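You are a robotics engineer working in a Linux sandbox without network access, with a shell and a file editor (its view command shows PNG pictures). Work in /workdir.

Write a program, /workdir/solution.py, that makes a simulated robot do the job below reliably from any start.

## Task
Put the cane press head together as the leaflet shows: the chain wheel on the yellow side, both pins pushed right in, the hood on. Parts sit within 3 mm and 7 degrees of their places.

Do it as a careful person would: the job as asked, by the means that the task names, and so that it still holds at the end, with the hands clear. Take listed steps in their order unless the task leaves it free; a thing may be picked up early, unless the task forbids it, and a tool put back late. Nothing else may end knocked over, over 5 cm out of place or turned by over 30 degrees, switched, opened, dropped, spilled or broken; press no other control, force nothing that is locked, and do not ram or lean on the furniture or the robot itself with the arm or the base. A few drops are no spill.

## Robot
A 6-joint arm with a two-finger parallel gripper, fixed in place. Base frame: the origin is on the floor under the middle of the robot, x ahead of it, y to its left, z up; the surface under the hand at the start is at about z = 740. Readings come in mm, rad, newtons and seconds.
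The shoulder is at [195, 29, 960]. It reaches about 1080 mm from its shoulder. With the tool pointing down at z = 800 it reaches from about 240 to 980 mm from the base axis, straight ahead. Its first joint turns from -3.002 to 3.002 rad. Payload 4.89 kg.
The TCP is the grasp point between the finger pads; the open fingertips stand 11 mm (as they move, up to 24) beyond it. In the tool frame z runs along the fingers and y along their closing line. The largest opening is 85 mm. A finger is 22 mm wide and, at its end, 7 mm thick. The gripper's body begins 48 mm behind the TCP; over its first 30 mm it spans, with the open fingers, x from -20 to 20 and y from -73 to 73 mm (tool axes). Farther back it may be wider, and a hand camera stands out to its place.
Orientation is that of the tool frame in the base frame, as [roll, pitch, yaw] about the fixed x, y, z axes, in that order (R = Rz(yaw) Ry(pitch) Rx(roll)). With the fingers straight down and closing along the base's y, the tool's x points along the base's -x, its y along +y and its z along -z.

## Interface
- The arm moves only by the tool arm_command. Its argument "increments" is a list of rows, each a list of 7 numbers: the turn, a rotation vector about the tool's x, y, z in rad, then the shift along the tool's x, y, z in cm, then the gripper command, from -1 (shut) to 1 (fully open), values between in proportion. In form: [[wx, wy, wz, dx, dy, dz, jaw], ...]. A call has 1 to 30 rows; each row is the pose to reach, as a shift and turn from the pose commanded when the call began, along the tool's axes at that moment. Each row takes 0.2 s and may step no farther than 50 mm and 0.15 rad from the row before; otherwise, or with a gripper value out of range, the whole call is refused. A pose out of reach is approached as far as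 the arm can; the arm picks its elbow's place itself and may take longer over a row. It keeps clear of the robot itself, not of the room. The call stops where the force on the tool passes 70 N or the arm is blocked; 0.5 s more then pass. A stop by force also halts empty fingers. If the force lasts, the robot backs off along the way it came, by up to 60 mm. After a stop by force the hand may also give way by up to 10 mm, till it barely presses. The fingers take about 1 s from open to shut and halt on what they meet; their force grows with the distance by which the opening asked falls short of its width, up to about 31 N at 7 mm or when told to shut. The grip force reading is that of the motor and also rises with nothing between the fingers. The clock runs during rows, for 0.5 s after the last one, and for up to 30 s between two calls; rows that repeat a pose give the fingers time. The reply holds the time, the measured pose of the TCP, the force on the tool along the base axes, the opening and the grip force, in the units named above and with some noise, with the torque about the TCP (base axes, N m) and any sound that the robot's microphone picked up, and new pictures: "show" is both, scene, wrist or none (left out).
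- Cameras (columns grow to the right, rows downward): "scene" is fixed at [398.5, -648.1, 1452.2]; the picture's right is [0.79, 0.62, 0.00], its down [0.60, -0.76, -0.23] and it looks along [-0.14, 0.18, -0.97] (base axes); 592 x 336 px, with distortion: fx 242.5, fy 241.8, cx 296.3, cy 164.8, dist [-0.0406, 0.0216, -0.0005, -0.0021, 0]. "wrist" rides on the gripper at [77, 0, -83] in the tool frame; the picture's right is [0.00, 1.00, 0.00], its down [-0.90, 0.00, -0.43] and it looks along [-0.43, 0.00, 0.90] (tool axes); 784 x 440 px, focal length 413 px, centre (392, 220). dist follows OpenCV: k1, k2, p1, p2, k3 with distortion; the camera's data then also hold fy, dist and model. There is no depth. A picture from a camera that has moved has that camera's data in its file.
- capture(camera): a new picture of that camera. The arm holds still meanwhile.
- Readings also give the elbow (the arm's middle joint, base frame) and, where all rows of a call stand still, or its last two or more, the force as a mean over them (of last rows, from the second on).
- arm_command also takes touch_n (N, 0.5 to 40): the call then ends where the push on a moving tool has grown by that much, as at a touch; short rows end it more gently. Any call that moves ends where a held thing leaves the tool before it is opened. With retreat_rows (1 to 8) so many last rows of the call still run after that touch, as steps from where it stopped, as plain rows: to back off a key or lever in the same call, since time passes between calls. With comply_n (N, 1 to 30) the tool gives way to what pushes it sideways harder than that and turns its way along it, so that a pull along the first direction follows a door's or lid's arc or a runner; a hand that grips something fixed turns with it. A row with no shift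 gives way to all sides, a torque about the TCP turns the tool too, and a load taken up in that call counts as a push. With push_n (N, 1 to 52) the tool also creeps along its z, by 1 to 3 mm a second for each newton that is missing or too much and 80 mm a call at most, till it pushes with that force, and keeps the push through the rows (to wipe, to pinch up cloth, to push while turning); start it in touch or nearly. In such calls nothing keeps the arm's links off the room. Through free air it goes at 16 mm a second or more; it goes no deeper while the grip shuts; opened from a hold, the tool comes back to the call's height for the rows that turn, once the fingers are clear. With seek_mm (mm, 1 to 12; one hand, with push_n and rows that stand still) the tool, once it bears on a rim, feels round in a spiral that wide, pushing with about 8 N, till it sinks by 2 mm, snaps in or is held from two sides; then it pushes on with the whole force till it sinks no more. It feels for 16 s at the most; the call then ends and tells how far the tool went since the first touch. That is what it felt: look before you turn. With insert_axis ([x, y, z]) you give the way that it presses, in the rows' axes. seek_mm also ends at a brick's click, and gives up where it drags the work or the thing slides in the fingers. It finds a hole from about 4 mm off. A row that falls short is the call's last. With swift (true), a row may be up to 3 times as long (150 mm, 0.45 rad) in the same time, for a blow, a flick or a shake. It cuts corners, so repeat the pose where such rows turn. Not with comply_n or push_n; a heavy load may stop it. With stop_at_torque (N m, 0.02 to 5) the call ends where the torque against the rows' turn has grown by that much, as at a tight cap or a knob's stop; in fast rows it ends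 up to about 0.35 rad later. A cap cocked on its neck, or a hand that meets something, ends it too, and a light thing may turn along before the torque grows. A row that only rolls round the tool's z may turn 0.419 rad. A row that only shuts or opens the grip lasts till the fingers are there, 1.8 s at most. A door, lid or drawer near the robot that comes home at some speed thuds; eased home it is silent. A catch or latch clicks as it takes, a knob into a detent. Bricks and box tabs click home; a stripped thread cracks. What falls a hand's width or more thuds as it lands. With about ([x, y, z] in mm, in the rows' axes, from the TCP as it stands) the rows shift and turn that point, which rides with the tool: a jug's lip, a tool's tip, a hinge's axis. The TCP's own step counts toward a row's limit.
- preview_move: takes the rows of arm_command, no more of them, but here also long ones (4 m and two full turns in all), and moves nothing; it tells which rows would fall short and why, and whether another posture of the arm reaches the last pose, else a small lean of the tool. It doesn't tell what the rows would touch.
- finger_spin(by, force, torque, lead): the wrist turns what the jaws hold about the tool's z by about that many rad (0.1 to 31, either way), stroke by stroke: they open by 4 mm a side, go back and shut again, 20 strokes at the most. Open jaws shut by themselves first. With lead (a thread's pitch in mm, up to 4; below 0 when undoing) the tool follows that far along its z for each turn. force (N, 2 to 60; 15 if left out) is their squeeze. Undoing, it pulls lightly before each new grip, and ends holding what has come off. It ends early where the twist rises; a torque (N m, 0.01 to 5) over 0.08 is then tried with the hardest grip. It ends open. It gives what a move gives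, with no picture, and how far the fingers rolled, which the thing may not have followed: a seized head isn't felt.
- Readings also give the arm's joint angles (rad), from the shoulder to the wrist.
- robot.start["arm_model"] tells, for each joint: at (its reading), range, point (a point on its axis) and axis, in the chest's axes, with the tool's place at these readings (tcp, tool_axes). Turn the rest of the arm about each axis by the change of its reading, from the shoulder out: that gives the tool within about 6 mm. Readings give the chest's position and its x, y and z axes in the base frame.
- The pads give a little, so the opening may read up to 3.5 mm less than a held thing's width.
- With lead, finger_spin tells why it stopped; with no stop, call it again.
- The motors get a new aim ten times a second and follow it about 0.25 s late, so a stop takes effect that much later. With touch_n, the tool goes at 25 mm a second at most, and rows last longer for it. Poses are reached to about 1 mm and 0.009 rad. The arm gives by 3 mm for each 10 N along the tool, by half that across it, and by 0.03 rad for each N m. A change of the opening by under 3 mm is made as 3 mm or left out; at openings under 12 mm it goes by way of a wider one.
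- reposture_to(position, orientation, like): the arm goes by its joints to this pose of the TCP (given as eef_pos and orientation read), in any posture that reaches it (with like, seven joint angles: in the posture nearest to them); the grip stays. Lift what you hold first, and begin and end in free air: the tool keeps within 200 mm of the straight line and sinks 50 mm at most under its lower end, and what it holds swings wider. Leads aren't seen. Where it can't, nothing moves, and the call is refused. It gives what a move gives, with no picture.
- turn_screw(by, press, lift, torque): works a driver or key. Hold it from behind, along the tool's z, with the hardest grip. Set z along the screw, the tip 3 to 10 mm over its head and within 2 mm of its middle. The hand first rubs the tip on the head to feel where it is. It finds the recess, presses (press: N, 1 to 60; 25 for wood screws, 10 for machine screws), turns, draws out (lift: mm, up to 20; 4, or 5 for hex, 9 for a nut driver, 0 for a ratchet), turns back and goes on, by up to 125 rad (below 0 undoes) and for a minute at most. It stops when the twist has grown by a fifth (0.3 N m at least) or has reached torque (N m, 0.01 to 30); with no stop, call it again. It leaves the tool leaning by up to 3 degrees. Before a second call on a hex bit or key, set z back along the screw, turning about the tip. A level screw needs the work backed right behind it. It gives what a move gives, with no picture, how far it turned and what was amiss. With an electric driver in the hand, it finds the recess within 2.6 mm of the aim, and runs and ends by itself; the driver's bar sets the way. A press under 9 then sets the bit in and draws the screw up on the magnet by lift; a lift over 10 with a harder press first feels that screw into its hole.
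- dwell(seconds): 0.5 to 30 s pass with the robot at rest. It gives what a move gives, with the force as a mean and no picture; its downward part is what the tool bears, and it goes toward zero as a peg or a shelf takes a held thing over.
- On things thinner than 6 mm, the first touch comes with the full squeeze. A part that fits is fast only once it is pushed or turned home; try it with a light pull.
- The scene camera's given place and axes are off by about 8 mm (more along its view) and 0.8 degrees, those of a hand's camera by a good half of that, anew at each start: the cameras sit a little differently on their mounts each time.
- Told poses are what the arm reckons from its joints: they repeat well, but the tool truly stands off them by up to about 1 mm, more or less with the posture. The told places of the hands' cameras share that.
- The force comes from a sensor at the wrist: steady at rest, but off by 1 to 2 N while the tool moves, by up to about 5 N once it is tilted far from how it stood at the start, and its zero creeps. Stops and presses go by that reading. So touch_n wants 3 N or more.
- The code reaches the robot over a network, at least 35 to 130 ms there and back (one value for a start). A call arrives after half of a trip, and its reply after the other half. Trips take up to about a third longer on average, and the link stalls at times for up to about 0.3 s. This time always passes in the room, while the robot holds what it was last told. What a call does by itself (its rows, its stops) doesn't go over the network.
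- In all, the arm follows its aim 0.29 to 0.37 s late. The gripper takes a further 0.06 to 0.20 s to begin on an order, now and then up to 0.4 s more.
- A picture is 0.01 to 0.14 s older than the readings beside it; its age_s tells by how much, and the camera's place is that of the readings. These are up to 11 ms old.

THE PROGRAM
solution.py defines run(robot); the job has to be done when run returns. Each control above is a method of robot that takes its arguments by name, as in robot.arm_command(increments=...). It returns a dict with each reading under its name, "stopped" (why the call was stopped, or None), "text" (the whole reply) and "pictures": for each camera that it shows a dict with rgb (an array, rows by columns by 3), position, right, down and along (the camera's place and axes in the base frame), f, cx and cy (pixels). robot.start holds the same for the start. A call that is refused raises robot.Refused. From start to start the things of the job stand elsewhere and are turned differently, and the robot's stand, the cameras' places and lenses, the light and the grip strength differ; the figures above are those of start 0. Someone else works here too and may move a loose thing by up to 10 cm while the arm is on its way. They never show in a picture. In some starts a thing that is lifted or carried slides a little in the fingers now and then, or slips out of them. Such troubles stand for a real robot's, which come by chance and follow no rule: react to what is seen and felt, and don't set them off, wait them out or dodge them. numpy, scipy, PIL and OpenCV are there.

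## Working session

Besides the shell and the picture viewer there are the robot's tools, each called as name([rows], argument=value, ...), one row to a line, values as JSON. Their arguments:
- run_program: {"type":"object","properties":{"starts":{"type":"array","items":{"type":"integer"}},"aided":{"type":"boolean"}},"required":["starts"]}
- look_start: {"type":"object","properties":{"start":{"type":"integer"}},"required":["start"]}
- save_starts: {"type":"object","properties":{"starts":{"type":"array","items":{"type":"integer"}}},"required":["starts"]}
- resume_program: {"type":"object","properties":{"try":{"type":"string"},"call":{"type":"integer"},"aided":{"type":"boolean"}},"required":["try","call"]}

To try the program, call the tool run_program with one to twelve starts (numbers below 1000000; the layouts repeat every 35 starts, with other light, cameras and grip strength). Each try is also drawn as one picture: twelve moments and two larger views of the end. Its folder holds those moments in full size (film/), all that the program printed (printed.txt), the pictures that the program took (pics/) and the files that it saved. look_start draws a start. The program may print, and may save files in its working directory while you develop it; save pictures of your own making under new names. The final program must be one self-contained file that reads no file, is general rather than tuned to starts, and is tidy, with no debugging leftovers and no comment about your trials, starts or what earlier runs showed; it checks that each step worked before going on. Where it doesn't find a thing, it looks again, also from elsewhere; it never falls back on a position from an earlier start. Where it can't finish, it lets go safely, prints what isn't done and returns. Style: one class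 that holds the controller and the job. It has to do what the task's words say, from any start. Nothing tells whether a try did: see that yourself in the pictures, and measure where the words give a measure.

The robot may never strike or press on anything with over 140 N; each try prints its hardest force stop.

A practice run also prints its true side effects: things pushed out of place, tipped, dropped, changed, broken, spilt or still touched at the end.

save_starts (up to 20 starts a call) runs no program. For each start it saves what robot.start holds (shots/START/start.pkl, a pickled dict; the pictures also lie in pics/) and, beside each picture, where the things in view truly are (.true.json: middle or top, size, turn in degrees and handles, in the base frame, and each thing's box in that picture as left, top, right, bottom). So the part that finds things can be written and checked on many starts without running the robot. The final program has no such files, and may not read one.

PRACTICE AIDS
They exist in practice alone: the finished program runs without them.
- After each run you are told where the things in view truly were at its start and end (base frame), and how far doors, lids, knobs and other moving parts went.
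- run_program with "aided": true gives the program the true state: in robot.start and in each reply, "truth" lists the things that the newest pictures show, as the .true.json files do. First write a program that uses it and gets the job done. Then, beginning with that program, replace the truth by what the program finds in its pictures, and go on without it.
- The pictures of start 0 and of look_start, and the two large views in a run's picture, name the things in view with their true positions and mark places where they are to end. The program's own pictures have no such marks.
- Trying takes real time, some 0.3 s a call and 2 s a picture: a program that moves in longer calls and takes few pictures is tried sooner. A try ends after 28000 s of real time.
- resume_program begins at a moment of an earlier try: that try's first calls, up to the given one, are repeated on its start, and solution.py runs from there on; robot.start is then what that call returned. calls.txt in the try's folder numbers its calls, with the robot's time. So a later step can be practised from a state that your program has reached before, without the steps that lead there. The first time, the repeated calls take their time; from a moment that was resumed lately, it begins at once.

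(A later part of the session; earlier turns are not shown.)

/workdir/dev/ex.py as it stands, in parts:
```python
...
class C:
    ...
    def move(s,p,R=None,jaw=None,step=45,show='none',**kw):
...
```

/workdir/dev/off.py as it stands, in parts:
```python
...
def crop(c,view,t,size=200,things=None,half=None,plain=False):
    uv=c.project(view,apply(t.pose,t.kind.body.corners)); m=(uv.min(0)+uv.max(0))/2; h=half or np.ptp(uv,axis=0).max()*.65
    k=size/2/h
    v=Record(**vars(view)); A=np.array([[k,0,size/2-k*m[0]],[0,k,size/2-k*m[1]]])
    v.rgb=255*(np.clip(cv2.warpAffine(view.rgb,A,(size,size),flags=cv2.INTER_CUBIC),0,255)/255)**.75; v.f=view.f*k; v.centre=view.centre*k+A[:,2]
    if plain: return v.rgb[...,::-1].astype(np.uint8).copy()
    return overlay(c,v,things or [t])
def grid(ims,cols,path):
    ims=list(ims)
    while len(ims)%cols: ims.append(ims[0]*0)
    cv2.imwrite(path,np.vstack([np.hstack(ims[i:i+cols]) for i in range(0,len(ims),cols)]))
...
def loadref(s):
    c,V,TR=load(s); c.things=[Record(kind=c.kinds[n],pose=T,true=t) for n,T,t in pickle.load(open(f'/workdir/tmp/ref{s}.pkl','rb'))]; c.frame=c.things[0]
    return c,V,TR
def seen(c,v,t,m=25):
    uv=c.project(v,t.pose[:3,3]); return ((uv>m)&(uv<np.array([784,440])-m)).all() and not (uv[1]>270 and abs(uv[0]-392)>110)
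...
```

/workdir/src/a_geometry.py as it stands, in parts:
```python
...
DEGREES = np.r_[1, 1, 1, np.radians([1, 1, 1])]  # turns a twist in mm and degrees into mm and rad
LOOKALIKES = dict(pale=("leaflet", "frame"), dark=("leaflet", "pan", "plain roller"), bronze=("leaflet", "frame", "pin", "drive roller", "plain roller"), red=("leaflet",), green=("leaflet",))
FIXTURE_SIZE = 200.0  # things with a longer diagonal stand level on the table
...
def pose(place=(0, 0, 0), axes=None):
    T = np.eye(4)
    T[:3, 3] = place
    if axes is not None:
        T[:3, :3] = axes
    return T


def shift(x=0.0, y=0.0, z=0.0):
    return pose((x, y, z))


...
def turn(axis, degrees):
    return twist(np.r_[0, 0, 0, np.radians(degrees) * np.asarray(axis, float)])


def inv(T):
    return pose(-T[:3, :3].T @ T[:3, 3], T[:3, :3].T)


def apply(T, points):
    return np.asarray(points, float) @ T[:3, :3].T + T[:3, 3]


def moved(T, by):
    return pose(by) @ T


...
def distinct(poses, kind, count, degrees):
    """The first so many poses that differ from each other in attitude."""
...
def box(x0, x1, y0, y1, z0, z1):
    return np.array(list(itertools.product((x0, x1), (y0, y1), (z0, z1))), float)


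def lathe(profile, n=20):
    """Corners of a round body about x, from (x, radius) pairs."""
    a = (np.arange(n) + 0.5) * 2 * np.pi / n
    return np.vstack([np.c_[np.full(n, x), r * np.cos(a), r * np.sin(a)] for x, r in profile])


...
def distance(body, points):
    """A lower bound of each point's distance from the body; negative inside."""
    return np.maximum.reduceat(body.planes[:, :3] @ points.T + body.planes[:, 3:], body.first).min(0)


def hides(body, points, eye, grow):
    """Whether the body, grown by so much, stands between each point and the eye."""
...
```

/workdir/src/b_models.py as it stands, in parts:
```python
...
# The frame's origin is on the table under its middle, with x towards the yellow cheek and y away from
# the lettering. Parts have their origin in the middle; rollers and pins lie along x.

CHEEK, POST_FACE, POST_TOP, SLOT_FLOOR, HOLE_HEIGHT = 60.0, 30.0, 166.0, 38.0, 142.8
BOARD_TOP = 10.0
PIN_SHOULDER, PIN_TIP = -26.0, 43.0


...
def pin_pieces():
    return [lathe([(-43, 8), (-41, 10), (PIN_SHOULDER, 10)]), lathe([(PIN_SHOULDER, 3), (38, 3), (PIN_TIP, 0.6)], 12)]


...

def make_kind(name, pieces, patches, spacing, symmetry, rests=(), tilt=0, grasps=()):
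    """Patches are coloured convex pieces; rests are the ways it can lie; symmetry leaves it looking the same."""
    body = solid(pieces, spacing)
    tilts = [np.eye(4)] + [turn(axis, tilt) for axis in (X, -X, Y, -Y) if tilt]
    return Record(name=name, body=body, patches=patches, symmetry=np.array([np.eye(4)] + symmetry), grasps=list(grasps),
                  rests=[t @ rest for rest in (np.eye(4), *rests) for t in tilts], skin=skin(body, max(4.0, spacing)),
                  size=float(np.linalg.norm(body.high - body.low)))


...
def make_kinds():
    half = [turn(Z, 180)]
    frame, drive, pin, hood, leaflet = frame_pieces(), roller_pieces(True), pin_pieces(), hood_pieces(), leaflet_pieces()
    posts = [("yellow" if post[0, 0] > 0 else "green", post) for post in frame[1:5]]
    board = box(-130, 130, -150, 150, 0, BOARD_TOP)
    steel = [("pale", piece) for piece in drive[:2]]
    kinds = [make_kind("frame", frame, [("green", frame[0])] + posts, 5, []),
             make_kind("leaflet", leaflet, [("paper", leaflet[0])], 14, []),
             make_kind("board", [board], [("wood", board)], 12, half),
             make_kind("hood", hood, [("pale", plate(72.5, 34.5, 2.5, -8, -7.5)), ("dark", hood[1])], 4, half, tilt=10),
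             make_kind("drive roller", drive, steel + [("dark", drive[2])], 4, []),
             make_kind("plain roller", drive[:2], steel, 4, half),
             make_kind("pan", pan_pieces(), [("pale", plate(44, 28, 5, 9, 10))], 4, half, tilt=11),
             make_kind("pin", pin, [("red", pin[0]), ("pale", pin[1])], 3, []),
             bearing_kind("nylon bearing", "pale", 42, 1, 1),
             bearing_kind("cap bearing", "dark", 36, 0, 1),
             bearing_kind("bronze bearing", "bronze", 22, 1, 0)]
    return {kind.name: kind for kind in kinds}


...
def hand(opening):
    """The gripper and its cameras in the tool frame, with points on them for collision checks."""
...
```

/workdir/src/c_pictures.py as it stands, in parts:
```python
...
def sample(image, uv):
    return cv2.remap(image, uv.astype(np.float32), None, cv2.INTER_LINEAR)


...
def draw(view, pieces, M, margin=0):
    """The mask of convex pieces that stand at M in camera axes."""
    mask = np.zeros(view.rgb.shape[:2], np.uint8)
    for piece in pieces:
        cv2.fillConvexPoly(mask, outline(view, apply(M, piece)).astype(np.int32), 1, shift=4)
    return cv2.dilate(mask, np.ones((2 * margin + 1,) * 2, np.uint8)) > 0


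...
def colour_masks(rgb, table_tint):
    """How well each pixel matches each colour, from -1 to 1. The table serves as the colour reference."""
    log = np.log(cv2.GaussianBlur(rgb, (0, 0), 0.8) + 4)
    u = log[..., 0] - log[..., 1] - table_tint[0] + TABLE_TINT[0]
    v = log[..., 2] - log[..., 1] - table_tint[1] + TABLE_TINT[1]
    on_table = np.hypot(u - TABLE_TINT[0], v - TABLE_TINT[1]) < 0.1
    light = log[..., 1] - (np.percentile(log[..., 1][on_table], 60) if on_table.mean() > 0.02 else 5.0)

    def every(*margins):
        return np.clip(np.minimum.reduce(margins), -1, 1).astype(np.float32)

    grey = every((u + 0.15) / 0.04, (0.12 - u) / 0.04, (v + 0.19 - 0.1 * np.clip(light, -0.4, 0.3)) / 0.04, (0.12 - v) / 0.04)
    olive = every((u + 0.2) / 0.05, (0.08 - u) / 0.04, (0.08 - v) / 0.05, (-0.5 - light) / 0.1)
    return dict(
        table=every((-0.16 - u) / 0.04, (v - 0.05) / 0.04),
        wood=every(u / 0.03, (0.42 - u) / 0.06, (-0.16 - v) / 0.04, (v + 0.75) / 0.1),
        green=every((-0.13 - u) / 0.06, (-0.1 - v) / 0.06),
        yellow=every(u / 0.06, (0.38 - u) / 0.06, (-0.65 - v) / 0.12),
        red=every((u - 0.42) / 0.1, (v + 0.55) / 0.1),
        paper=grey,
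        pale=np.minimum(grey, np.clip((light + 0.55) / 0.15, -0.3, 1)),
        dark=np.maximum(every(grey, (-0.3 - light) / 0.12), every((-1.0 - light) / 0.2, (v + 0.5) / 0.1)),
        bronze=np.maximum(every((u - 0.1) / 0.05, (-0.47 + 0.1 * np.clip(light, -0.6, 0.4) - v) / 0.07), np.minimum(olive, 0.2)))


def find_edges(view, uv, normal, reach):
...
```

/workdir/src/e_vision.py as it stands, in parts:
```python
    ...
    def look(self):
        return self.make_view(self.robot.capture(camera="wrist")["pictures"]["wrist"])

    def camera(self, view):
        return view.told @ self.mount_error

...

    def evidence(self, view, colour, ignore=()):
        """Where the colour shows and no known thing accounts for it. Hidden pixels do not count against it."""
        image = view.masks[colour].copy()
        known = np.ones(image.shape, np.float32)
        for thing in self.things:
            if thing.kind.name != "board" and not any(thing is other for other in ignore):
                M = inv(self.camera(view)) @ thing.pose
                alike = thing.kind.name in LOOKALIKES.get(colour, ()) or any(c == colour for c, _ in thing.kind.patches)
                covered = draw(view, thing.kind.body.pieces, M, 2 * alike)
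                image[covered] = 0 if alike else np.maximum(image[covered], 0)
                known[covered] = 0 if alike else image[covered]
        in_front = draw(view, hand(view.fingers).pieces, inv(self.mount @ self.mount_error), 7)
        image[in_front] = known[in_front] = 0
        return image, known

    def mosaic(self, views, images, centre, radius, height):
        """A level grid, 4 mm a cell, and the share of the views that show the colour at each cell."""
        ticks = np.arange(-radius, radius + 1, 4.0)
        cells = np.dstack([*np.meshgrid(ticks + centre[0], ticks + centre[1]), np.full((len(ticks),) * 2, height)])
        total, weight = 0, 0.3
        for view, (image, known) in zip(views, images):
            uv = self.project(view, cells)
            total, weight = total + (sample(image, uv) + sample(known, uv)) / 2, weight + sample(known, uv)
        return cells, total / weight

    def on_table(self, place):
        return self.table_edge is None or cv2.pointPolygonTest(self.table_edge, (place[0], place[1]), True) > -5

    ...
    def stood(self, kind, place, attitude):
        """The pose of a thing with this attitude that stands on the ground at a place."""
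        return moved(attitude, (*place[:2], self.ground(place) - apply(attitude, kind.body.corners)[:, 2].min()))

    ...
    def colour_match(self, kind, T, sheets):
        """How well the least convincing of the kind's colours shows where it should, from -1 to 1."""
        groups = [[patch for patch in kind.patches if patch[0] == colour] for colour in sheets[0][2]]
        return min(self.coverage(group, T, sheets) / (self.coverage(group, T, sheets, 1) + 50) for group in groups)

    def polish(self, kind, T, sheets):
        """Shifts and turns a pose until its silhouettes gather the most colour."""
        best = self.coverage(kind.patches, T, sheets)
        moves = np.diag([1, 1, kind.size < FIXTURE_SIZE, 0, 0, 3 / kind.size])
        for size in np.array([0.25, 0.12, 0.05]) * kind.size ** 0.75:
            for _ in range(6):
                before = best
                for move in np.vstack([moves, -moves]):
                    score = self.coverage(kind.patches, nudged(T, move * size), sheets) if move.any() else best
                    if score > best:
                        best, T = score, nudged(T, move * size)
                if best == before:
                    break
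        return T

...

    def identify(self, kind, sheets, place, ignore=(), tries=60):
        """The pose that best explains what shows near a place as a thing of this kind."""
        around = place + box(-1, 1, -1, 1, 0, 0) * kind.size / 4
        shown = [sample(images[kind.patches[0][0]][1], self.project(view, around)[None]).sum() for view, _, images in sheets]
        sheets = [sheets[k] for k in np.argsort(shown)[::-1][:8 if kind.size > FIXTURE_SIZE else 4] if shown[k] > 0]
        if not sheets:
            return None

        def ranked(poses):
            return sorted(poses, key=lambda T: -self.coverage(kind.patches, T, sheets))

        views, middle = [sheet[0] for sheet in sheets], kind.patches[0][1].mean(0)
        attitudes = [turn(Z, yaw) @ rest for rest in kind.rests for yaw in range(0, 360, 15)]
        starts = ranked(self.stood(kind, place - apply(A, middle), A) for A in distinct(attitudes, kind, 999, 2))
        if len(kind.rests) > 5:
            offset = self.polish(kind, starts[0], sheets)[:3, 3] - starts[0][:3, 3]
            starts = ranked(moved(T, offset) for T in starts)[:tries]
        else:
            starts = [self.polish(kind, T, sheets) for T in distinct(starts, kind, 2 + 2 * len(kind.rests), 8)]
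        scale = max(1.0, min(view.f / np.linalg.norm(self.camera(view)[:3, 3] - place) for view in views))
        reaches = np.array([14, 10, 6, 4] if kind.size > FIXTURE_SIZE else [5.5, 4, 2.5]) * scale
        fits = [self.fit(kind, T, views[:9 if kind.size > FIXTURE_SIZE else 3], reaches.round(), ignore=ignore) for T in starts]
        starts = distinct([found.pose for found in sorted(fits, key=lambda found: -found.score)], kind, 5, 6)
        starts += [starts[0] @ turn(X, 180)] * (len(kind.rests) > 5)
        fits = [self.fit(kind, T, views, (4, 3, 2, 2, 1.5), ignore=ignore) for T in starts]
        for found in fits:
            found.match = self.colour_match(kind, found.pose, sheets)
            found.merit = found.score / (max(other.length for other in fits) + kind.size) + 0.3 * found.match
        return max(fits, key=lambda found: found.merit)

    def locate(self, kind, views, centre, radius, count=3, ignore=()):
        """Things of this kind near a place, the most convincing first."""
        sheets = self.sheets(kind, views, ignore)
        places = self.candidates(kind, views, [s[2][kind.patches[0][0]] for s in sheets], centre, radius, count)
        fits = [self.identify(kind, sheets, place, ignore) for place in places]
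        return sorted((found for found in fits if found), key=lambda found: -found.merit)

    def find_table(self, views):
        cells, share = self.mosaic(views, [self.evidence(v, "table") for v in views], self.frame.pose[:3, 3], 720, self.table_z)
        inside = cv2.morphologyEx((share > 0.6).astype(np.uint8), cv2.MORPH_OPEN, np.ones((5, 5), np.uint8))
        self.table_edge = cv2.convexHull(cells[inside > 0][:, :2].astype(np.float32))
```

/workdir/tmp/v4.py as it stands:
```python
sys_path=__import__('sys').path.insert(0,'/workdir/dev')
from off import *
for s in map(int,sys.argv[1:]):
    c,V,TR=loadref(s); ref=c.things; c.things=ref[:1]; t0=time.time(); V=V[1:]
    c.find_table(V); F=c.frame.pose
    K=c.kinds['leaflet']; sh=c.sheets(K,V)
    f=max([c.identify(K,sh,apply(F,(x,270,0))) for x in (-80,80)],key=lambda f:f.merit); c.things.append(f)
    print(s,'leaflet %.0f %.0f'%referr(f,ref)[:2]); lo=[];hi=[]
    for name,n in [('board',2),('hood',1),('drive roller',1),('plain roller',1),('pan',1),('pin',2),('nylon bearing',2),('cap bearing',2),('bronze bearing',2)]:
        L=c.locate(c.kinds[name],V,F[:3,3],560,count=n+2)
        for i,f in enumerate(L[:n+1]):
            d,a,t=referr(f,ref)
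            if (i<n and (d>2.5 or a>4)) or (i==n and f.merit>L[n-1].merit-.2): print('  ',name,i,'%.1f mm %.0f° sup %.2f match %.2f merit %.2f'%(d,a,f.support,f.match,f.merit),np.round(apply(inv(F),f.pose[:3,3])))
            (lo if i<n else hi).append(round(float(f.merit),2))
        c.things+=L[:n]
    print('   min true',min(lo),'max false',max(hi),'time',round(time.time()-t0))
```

```bash
cd /workdir && python - <<'E'
s=open('src/e_vision.py').read()
i=s.index("    def evidence("); j=s.index("    def mosaic")
s=s[:i]+'''    def evidence(self, view, colour, ignore=()):
        """Where the colour shows and no known thing accounts for it, and which pixels can tell at all."""
        image, to_camera = view.masks[colour].copy(), inv(self.camera(view))
        blank = draw(view, hand(view.fingers).pieces, inv(self.mount @ self.mount_error), 7)
        for thing in self.others(ignore):
            covered = draw(view, thing.kind.body.pieces, to_camera @ thing.pose, 1)
            if thing is self.frame and colour in ("pale", "dark", "red"):
                covered &= (image < 0) | draw(view, [LETTERING], to_camera @ thing.pose)
            blank |= covered
        if self.table_edge is not None and colour != "paper":
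            image[~draw(view, [np.insert(self.table_edge, 2, z, axis=1) for z in (self.table_z,)], to_camera)] = 0
        image[blank] = 0
        return image, (~blank).astype(np.float32)

    def others(self, ignore):
        """The known things that can stand in the way of a look."""
        return [t for t in self.things if t.kind.name != "board" and not any(t is other for other in ignore)]

'''+s[j:]
s=s.replace('''        for thing in self.things:
            if thing.kind.name != "board" and not any(thing is other for other in ignore):
                middle = apply(inv(thing.pose), T[:3, 3])[None]
                eyes = [apply(inv(thing.pose), self.camera(view)[:3, 3]) for view in views]
                if any(hides(thing.kind.body, middle, eye, size * 0.7)[0] for eye in eyes):
                    near.append((thing.kind.body, thing.pose, -0.3))
''','''        eyes = [self.camera(view)[:3, 3] for view in views]
        for thing in self.others(ignore):
            middle, *local = apply(inv(thing.pose), [T[:3, 3], *eyes])
            if any(hides(thing.kind.body, middle[None], eye, size * 0.6)[0] for eye in local):
                near.append((thing.kind.body, thing.pose, -0.3))
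''')
s=s.replace("total + (sample(image, uv) + sample(known, uv)) / 2, weight","total + sample(np.maximum(image, 0), uv), weight")
s=s.replace("(place[0], place[1]), True) > -5","(place[0], place[1]), True) > margin").replace("def on_table(self, place):","def on_table(self, place, margin=8):")
s=s.replace("[:, :2].astype(np.float32))\n","[:, :2].astype(np.float32))[:, 0]\n")
i=s.index("        views, middle = [sheet[0]"); j=s.index("        scale = max(1.0")
s=s[:i]+'''        views, middle = [sheet[0] for sheet in sheets], kind.patches[0][1].mean(0)
        attitudes = [turn(Z, yaw) @ tilt @ rest for rest in kind.rests for tilt in kind.tilts for yaw in yaws]
        starts = ranked(self.stood(kind, place - apply(A, middle), A) for A in distinct(attitudes, kind, 999, 2))
        if len(kind.rests) > 1:
            first = self.polish(kind, starts[0], sheets)
            starts = ranked(moved(T, first[:3, 3] - starts[0][:3, 3]) for T in starts)[:tries]
        else:
            level = [T for T in starts if T[2, 2] > 0.999]
            anchors = ranked(self.polish(kind, T, sheets) for T in distinct(level, kind, 4, 25))
            first, starts = anchors[0], [T @ tilt for T in anchors[:4 if kind.size > FIXTURE_SIZE else 2] for tilt in kind.tilts]
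        if self.colour_match(kind, first, sheets) < 0.05:
            return None
'''+s[j:]
s=s.replace("ignore=(), tries=60):","ignore=(), tries=50, yaws=range(0, 360, 15)):").replace("(len(kind.rests) > 5)","(len(kind.rests) > 1)")
open('src/e_vision.py','w').write(s)
s=open('src/b_models.py').read()
s=s.replace("rests=[t @ rest for rest in (np.eye(4), *rests) for t in tilts]","rests=[np.eye(4), *rests], tilts=tilts")
s=s.replace("BOARD_TOP = 10.0\n","BOARD_TOP = 10.0\nLETTERING = box(-48, 48, -60, -38, 12, 12)\n")
open('src/b_models.py','w').write(s)
s=open('src/a_geometry.py').read()
s=''.join(l for l in s.splitlines(True) if not l.startswith('LOOKALIKES'))
open('src/a_geometry.py','w').write(s)
s=open('tmp/v4.py').read()
s=s.replace("apply(F,(x,270,0)))","apply(F,(x,270,0)),yaws=np.degrees(np.arctan2(F[1,0],F[0,0]))+np.arange(-45,46,15))").replace("count=n+2","count=n+3").replace("(i==n and","(i==n and len(L)>n and").replace("max(hi)","max(hi+[0])").replace("        c.things+=L[:n]","        if len(L)<n: print('   MISSING',name)\n        c.things+=L[:n]")
open('tmp/v4.py','w').write(s)
E
export OMP_NUM_THREADS=1 OPENBLAS_NUM_THREADS=1 && time (python tmp/v4.py 3 4 9 13 15 21 > tmp/o1.txt & python tmp/v4.py 24 25 27 28 30 34 > tmp/o2.txt; wait); cat tmp/o1.txt tmp/o2.txt
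```

```text
3 leaflet 0 180
   pan 0 2.4 mm 4° sup 0.55 match 0.90 merit 0.58 [-432.  -75.   12.]
   nylon bearing 1 0.5 mm 26° sup 0.71 match 0.73 merit 0.71 [-124.   56.   18.]
   cap bearing 2 219.9 mm 115° sup 0.63 match 0.00 merit 0.42 [-125.   53.   19.]
   min true 0.43 max false 0.42 time 27
4 leaflet 0 0
   plain roller 0 6.0 mm 1° sup 0.45 match 0.74 merit 0.45 [265. 124.  38.]
   nylon bearing 1 7.0 mm 18° sup 0.40 match 0.52 merit 0.32 [-361.   51.   34.]
   nylon bearing 2 756.3 mm 90° sup 0.76 match 0.13 merit 0.26 [312. 405.   6.]
   cap bearing 1 4.4 mm 0° sup 0.86 match 0.61 merit 0.60 [-436. -129.   14.]
   min true 0.32 max false 0.3 time 23
9 leaflet 0 180
   MISSING pin
   cap bearing 1 498.2 mm 105° sup 0.64 match 0.51 merit 0.55 [281. -15.  29.]
   cap bearing 2 0.5 mm 0° sup 0.63 match 0.70 merit 0.52 [-202. -183.   28.]
   bronze bearing 1 3.7 mm 18° sup 0.41 match 0.34 merit 0.30 [  17. -168.    7.]
   min true 0.3 max false 0.52 time 26
13 leaflet 1 180
   pan 0 3.5 mm 2° sup 0.45 match 0.83 merit 0.48 [-454.   91.   13.]
   nylon bearing 1 7.8 mm 19° sup 0.33 match 0.42 merit 0.22 [-319.   39.   35.]
   cap bearing 1 751.3 mm 35° sup 0.48 match 0.55 merit 0.31 [292.  21.  23.]
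   cap bearing 2 10.3 mm 109° sup 0.34 match 0.55 merit 0.29 [-472. -121.   20.]
   bronze bearing 1 1.6 mm 112° sup 0.40 match 0.32 merit 0.28 [-277. -212.   10.]
   min true 0.22 max false 0.29 time 23
15 leaflet 0 0
   pan 0 4.8 mm 4° sup 0.70 match 0.85 merit 0.69 [-419. -146.   11.]
   bronze bearing 1 0.6 mm 66° sup 0.47 match 0.54 merit 0.40 [-430.  -60.   10.]
   bronze bearing 2 676.2 mm 102° sup 0.43 match 0.26 merit 0.28 [309. 137.  31.]
   min true 0.4 max false 0.35 time 25
21 leaflet 2 0
   min true 0.45 max false 0.33 time 23
24 leaflet 8 0
   pin 1 5.1 mm 8° sup 0.46 match 0.33 merit 0.33 [-261.  -72.   26.]
   cap bearing 1 0.5 mm 5° sup 0.55 match 0.71 merit 0.54 [-405.   94.   17.]
   cap bearing 2 618.9 mm 89° sup 0.52 match 0.61 merit 0.46 [ 251. -113.   16.]
   min true 0.33 max false 0.46 time 24
25 leaflet 0 0
   min true 0.49 max false 0.3 time 25
27 leaflet 0 180
   pan 0 3.0 mm 0° sup 0.49 match 0.75 merit 0.50 [-388.   56.   15.]
   pan 1 862.4 mm 26° sup 0.76 match 0.00 merit 0.35 [374. 460.  32.]
   min true 0.4 max false 0.35 time 23
28 leaflet 0 0
   cap bearing 0 0.7 mm 4° sup 0.71 match 0.81 merit 0.72 [-376.  133.   13.]
   bronze bearing 1 1.9 mm 77° sup 0.53 match 0.47 merit 0.44 [-451.    8.    9.]
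   min true 0.44 max false 0.27 time 21
30 leaflet 0 0
   nylon bearing 0 0.6 mm 11° sup 0.73 match 0.77 merit 0.74 [-293.   95.   13.]
   nylon bearing 1 736.7 mm 94° sup 0.77 match 0.12 merit 0.33 [375. 443.   4.]
   nylon bearing 2 5.5 mm 13° sup 0.42 match 0.53 merit 0.33 [-242.   47.   29.]
   min true 0.33 max false 0.33 time 21
34 leaflet 0 0
   cap bearing 2 661.8 mm 95° sup 0.54 match 0.44 merit 0.43 [283. -63.  20.]
   min true 0.43 max false 0.43 time 19
real	2m42.596s
user	5m6.266s
sys	0m1.487s
```

```bash
cd /workdir && cat > tmp/v6.py <<'E'
sys_path=__import__('sys').path.insert(0,'/workdir/dev')
from off import *
ims=[]
for s,name,xy in [(9,'pin',(-255,-110)),(24,'pin',(-261,-72)),(4,'nylon bearing',(-361,51)),(13,'nylon bearing',(-319,39)),(13,'cap bearing',(-472,-121)),(13,'bronze bearing',(-277,-212)),(15,'bronze bearing',(-430,-60)),(4,'plain roller',(265,124))]:
    c,V,TR=loadref(s); t=min([t for t in c.things if t.kind.name==name],key=lambda t:np.linalg.norm(apply(inv(c.frame.pose),t.pose[:3,3])[:2]-xy))
    vs=[v for v in V[1:] if seen(c,v,t,0)][:3]; row=[]
    for v in vs:
        m=Record(**vars(v)); e=v.masks[t.kind.patches[0][0]]; m.rgb=np.dstack([e,e,e])*127+128
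        row+=[crop(c,v,t,200,plain=True),crop(c,v,t,200),crop(c,m,t,200)]
    ims+=row+[row[0]*0]*(9-len(row))
grid(ims,9,'tmp/a.png')
E
python tmp/v6.py
```

```text
(no output)
```

View /workdir/tmp/a.png

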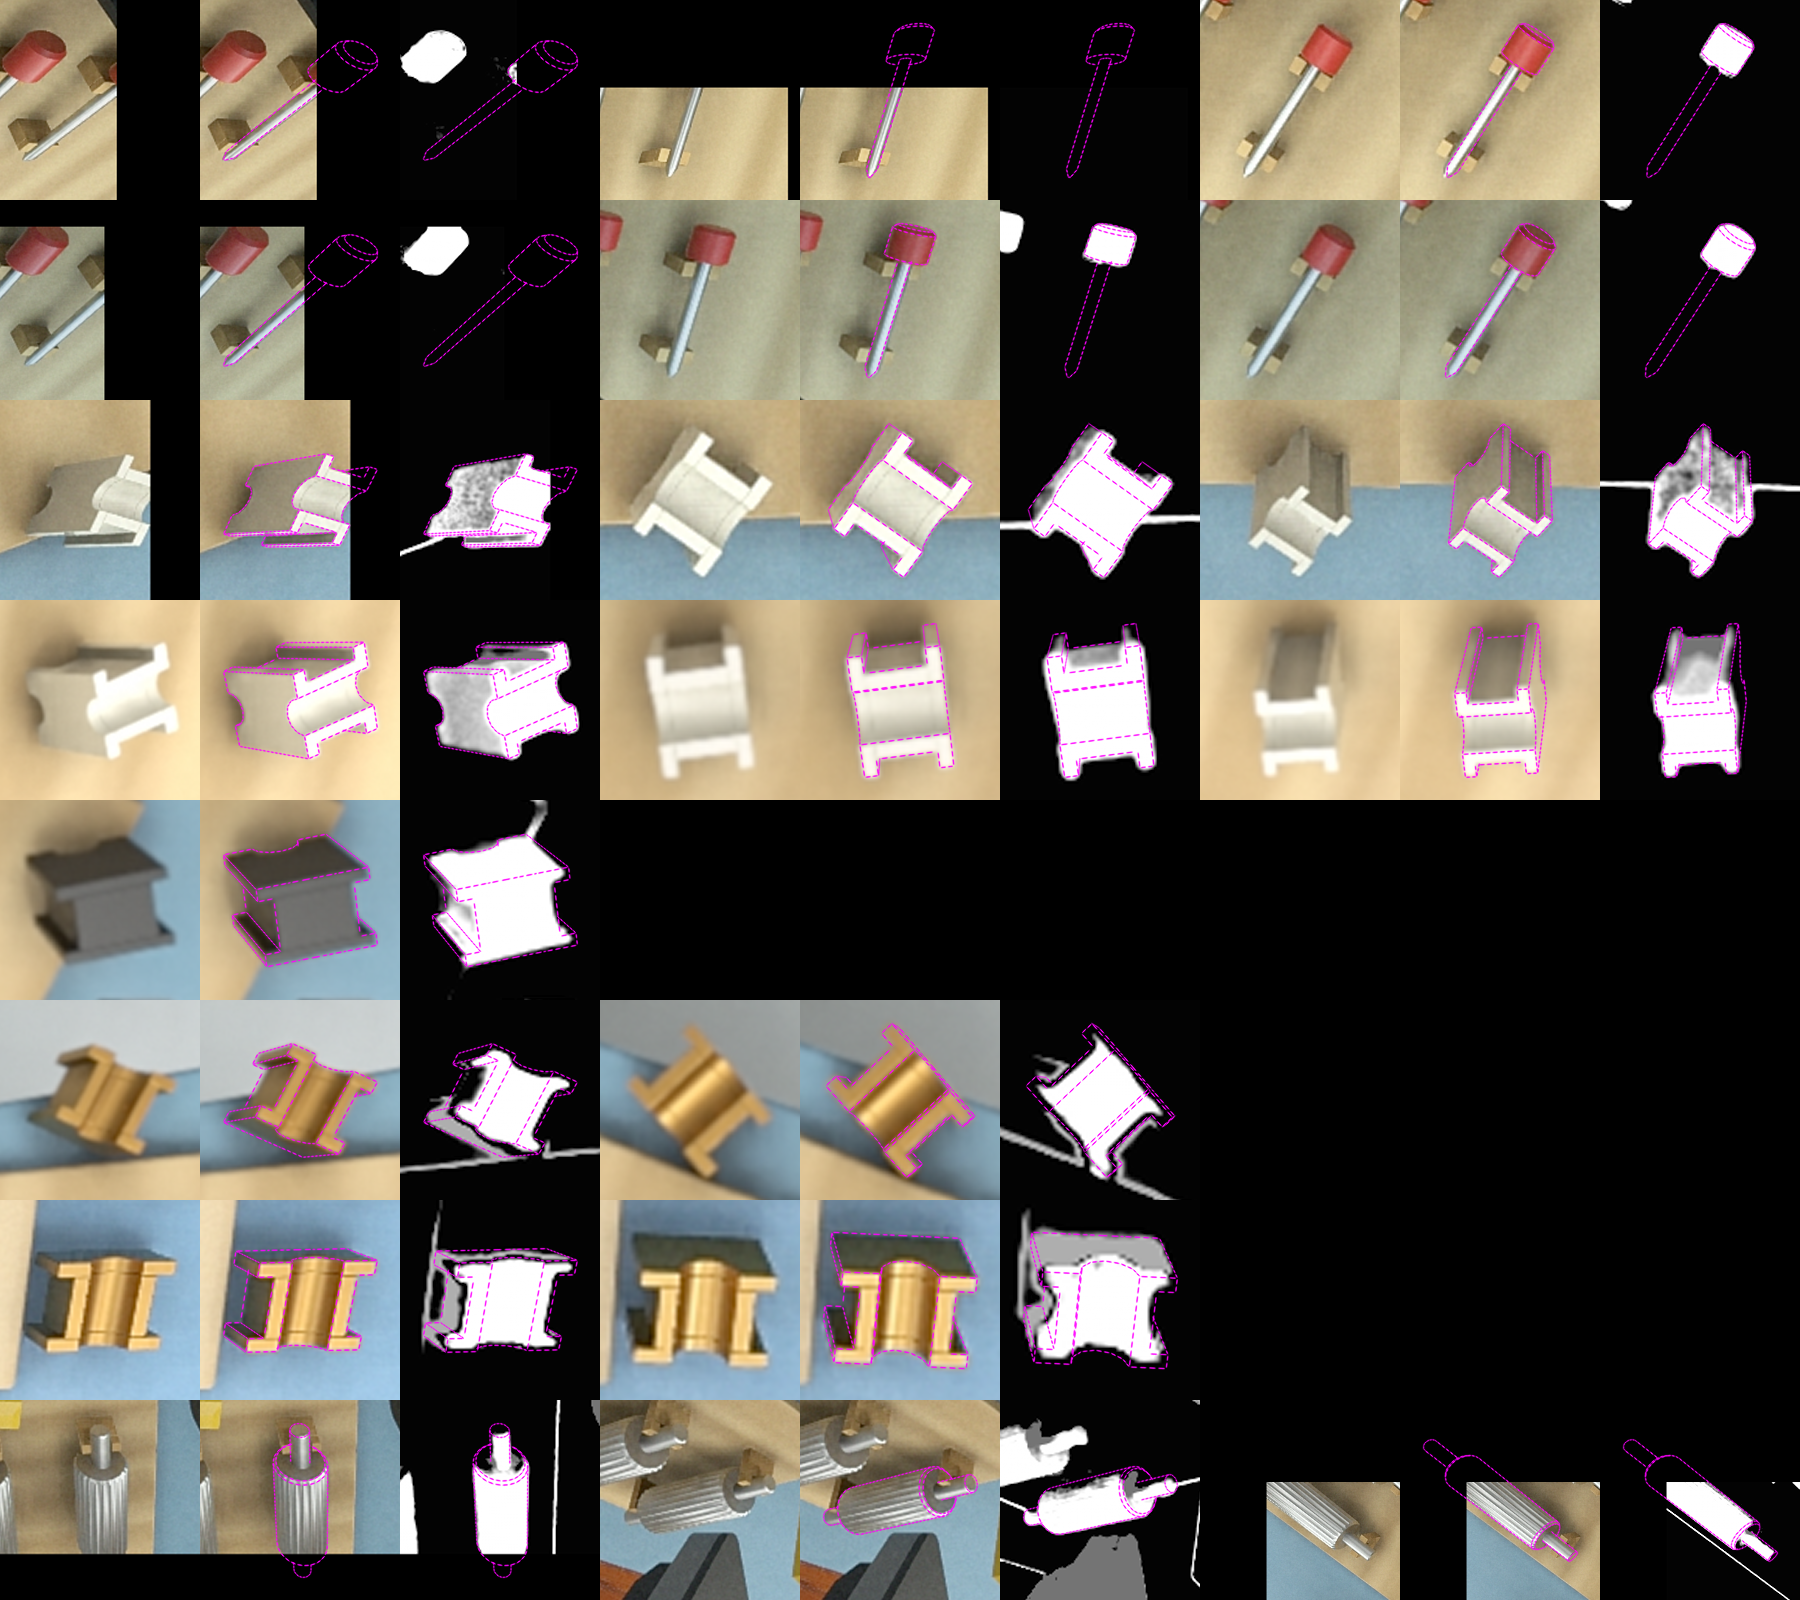

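```bash
cd /workdir && python - <<'E'
s=open('src/b_models.py').read()
s=s.replace("PIN_SHOULDER, PIN_TIP = -26.0, 43.0","PIN_SHOULDER, PIN_TIP = 8.5, 77.5")
s=s.replace("lathe([(-43, 8), (-41, 10), (PIN_SHOULDER, 10)]), lathe([(PIN_SHOULDER, 3), (38, 3), (PIN_TIP, 0.6)], 12)]","lathe([(-8.5, 8), (-6.5, 10), (PIN_SHOULDER, 10)]),\n            lathe([(PIN_SHOULDER, 3), (PIN_TIP - 5, 3), (PIN_TIP, 0.6)], 12)]")
s=s.replace("Parts have their origin in the middle; rollers and pins lie along x.","Parts have their origin in the middle, pins in their head; rollers and pins lie along x.")
s=s.replace("rests=(), tilt=0, grasps=()):","rests=(), tilt=0, lifts=(0,), grasps=()):").replace("tilts=tilts,","tilts=tilts, lifts=lifts,")
s=s.replace('drive[2])], 4, [])','drive[2])], 4, [], lifts=(0, 8))').replace('steel, 4, half)','steel, 4, half, lifts=(0, 8))').replace('pin[1])], 3, [])','pin[1])], 3, [], lifts=(0, 9))')
open('src/b_models.py','w').write(s)
s=open('src/c_pictures.py').read()
s=s.replace("    return dict(\n","    masks = dict(\n").replace("np.minimum(olive, 0.2)))\n","np.minimum(olive, 0.2)))\n    return {colour: cv2.medianBlur(mask.astype(np.float32), 5) for colour, mask in masks.items()}\n")
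open('src/c_pictures.py','w').write(s)
s=open('src/e_vision.py').read()
s=s.replace('''    def polish(self, kind, T, sheets):''','''    def polish(self, kind, T, sheets, steps=(0.25, 0.12, 0.05)):''')
s=s.replace("moves = np.diag([1, 1, kind.size < FIXTURE_SIZE, 0, 0, 3 / kind.size])","moves = np.diag([1, 1, 0, 0, 0, 3 / kind.size])[[0, 1, 5]]").replace("np.array([0.25, 0.12, 0.05]) * kind.size","np.array(steps) * kind.size").replace(" if move.any() else best","")
i=s.index("        views, middle = [sheet[0]"); j=s.index("        scale = max(1.0")
s=s[:i]+'''        views, blocky = [sheet[0] for sheet in sheets], len(kind.rests) > 1
        tilts = kind.tilts if blocky else kind.tilts[:1]
        attitudes = distinct([turn(Z, yaw) @ tilt @ rest for rest in kind.rests for tilt in tilts for yaw in yaws], kind, 999, 2)
        starts = ranked(moved(self.stood(kind, place, A), Z * lift) for A in attitudes for lift in kind.lifts)
        first = self.polish(kind, starts[0], sheets)
        if self.colour_match(kind, first, sheets) < -0.1 and blocky:
            return None
        starts = ranked(moved(T, (first - starts[0])[:3, 3] * (1, 1, 0)) for T in starts)
        if blocky:
            starts = [self.polish(kind, T, sheets, (0.1,)) for T in starts[:tries]]
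        else:
            starts = ranked(self.polish(kind, T, sheets) for T in starts[:3] + distinct(starts, kind, 4, 25)[1:])
            starts = starts + [starts[0] @ tilt for tilt in kind.tilts[1:]]
'''+s[j:]
s=s.replace('''        return sorted((found for found in fits if found), key=lambda found: -found.merit)
''','''        kept = []
        for found in sorted((found for found in fits if found), key=lambda found: -found.merit):
            core = apply(found.pose, found.kind.skin * 0.6)
            if kind.size > FIXTURE_SIZE or all(distance(t.kind.body, apply(inv(t.pose), core)).min() > 0 for t in self.others(ignore) + kept):
                kept.append(found)
        return kept
''')
open('src/e_vision.py','w').write(s)
s=open('dev/off.py').read()
s=s.replace("pose=T,true=t)","pose=T@shift(-34.5*(n=='pin')),true=t)")
open('dev/off.py','w').write(s)
E
export OMP_NUM_THREADS=1 OPENBLAS_NUM_THREADS=1 && time (python tmp/v4.py 3 4 9 13 15 21 > tmp/o1.txt & python tmp/v4.py 24 25 27 28 30 34 > tmp/o2.txt; wait); cat tmp/o1.txt tmp/o2.txt
```

```text
3 leaflet 0 180
   pan 0 2.4 mm 4° sup 0.55 match 0.90 merit 0.58 [-432.  -75.   12.]
   nylon bearing 1 0.5 mm 26° sup 0.71 match 0.73 merit 0.72 [-124.   56.   18.]
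   nylon bearing 2 393.1 mm 82° sup 0.87 match 0.25 merit 0.53 [-193.  443.   20.]
   min true 0.43 max false 0.53 time 53
4 leaflet 0 0
   cap bearing 1 3.8 mm 0° sup 0.86 match 0.59 merit 0.59 [-435. -129.   14.]
   min true 0.44 max false 0.14 time 46
9 leaflet 7 180
   nylon bearing 1 356.2 mm 43° sup 0.89 match 0.75 merit 0.69 [228. 376.  26.]
   nylon bearing 2 0.1 mm 0° sup 0.60 match 0.74 merit 0.61 [-278.  129.   13.]
   min true 0.44 max false 0.61 time 52
13 leaflet 1 180
   pan 0 3.5 mm 2° sup 0.45 match 0.83 merit 0.48 [-454.   91.   13.]
   cap bearing 1 1.0 mm 88° sup 0.38 match 0.63 merit 0.31 [-465. -124.   27.]
   bronze bearing 1 5.3 mm 3° sup 0.38 match 0.29 merit 0.26 [-272. -214.   11.]
   min true 0.26 max false 0.28 time 40
15 leaflet 0 0
   pan 0 4.6 mm 4° sup 0.70 match 0.86 merit 0.69 [-419. -146.   12.]
   bronze bearing 1 9.8 mm 117° sup 0.47 match 0.64 merit 0.41 [-428.  -61.   20.]
   min true 0.41 max false 0.12 time 36
21 leaflet 2 0
   min true 0.45 max false 0.2 time 30
24 leaflet 8 0
   min true 0.41 max false 0.43 time 48
25 leaflet 1 0
   min true 0.49 max false 0.12 time 55
27 leaflet 0 180
   min true 0.41 max false 0.08 time 46
28 leaflet 0 0
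   min true 0.47 max false 0.14 time 32
30 leaflet 0 0
   pan 0 8.3 mm 7° sup 0.64 match 0.81 merit 0.65 [-365. -236.   11.]
   nylon bearing 0 0.6 mm 11° sup 0.73 match 0.77 merit 0.71 [-293.   95.   13.]
   bronze bearing 1 4.3 mm 14° sup 0.43 match 0.36 merit 0.33 [-133. -254.   14.]
   min true 0.33 max false 0.18 time 33
34 leaflet 0 0
   min true 0.41 max false 0.27 time 30
real	4m42.041s
user	7m47.309s
sys	0m1.832s
```

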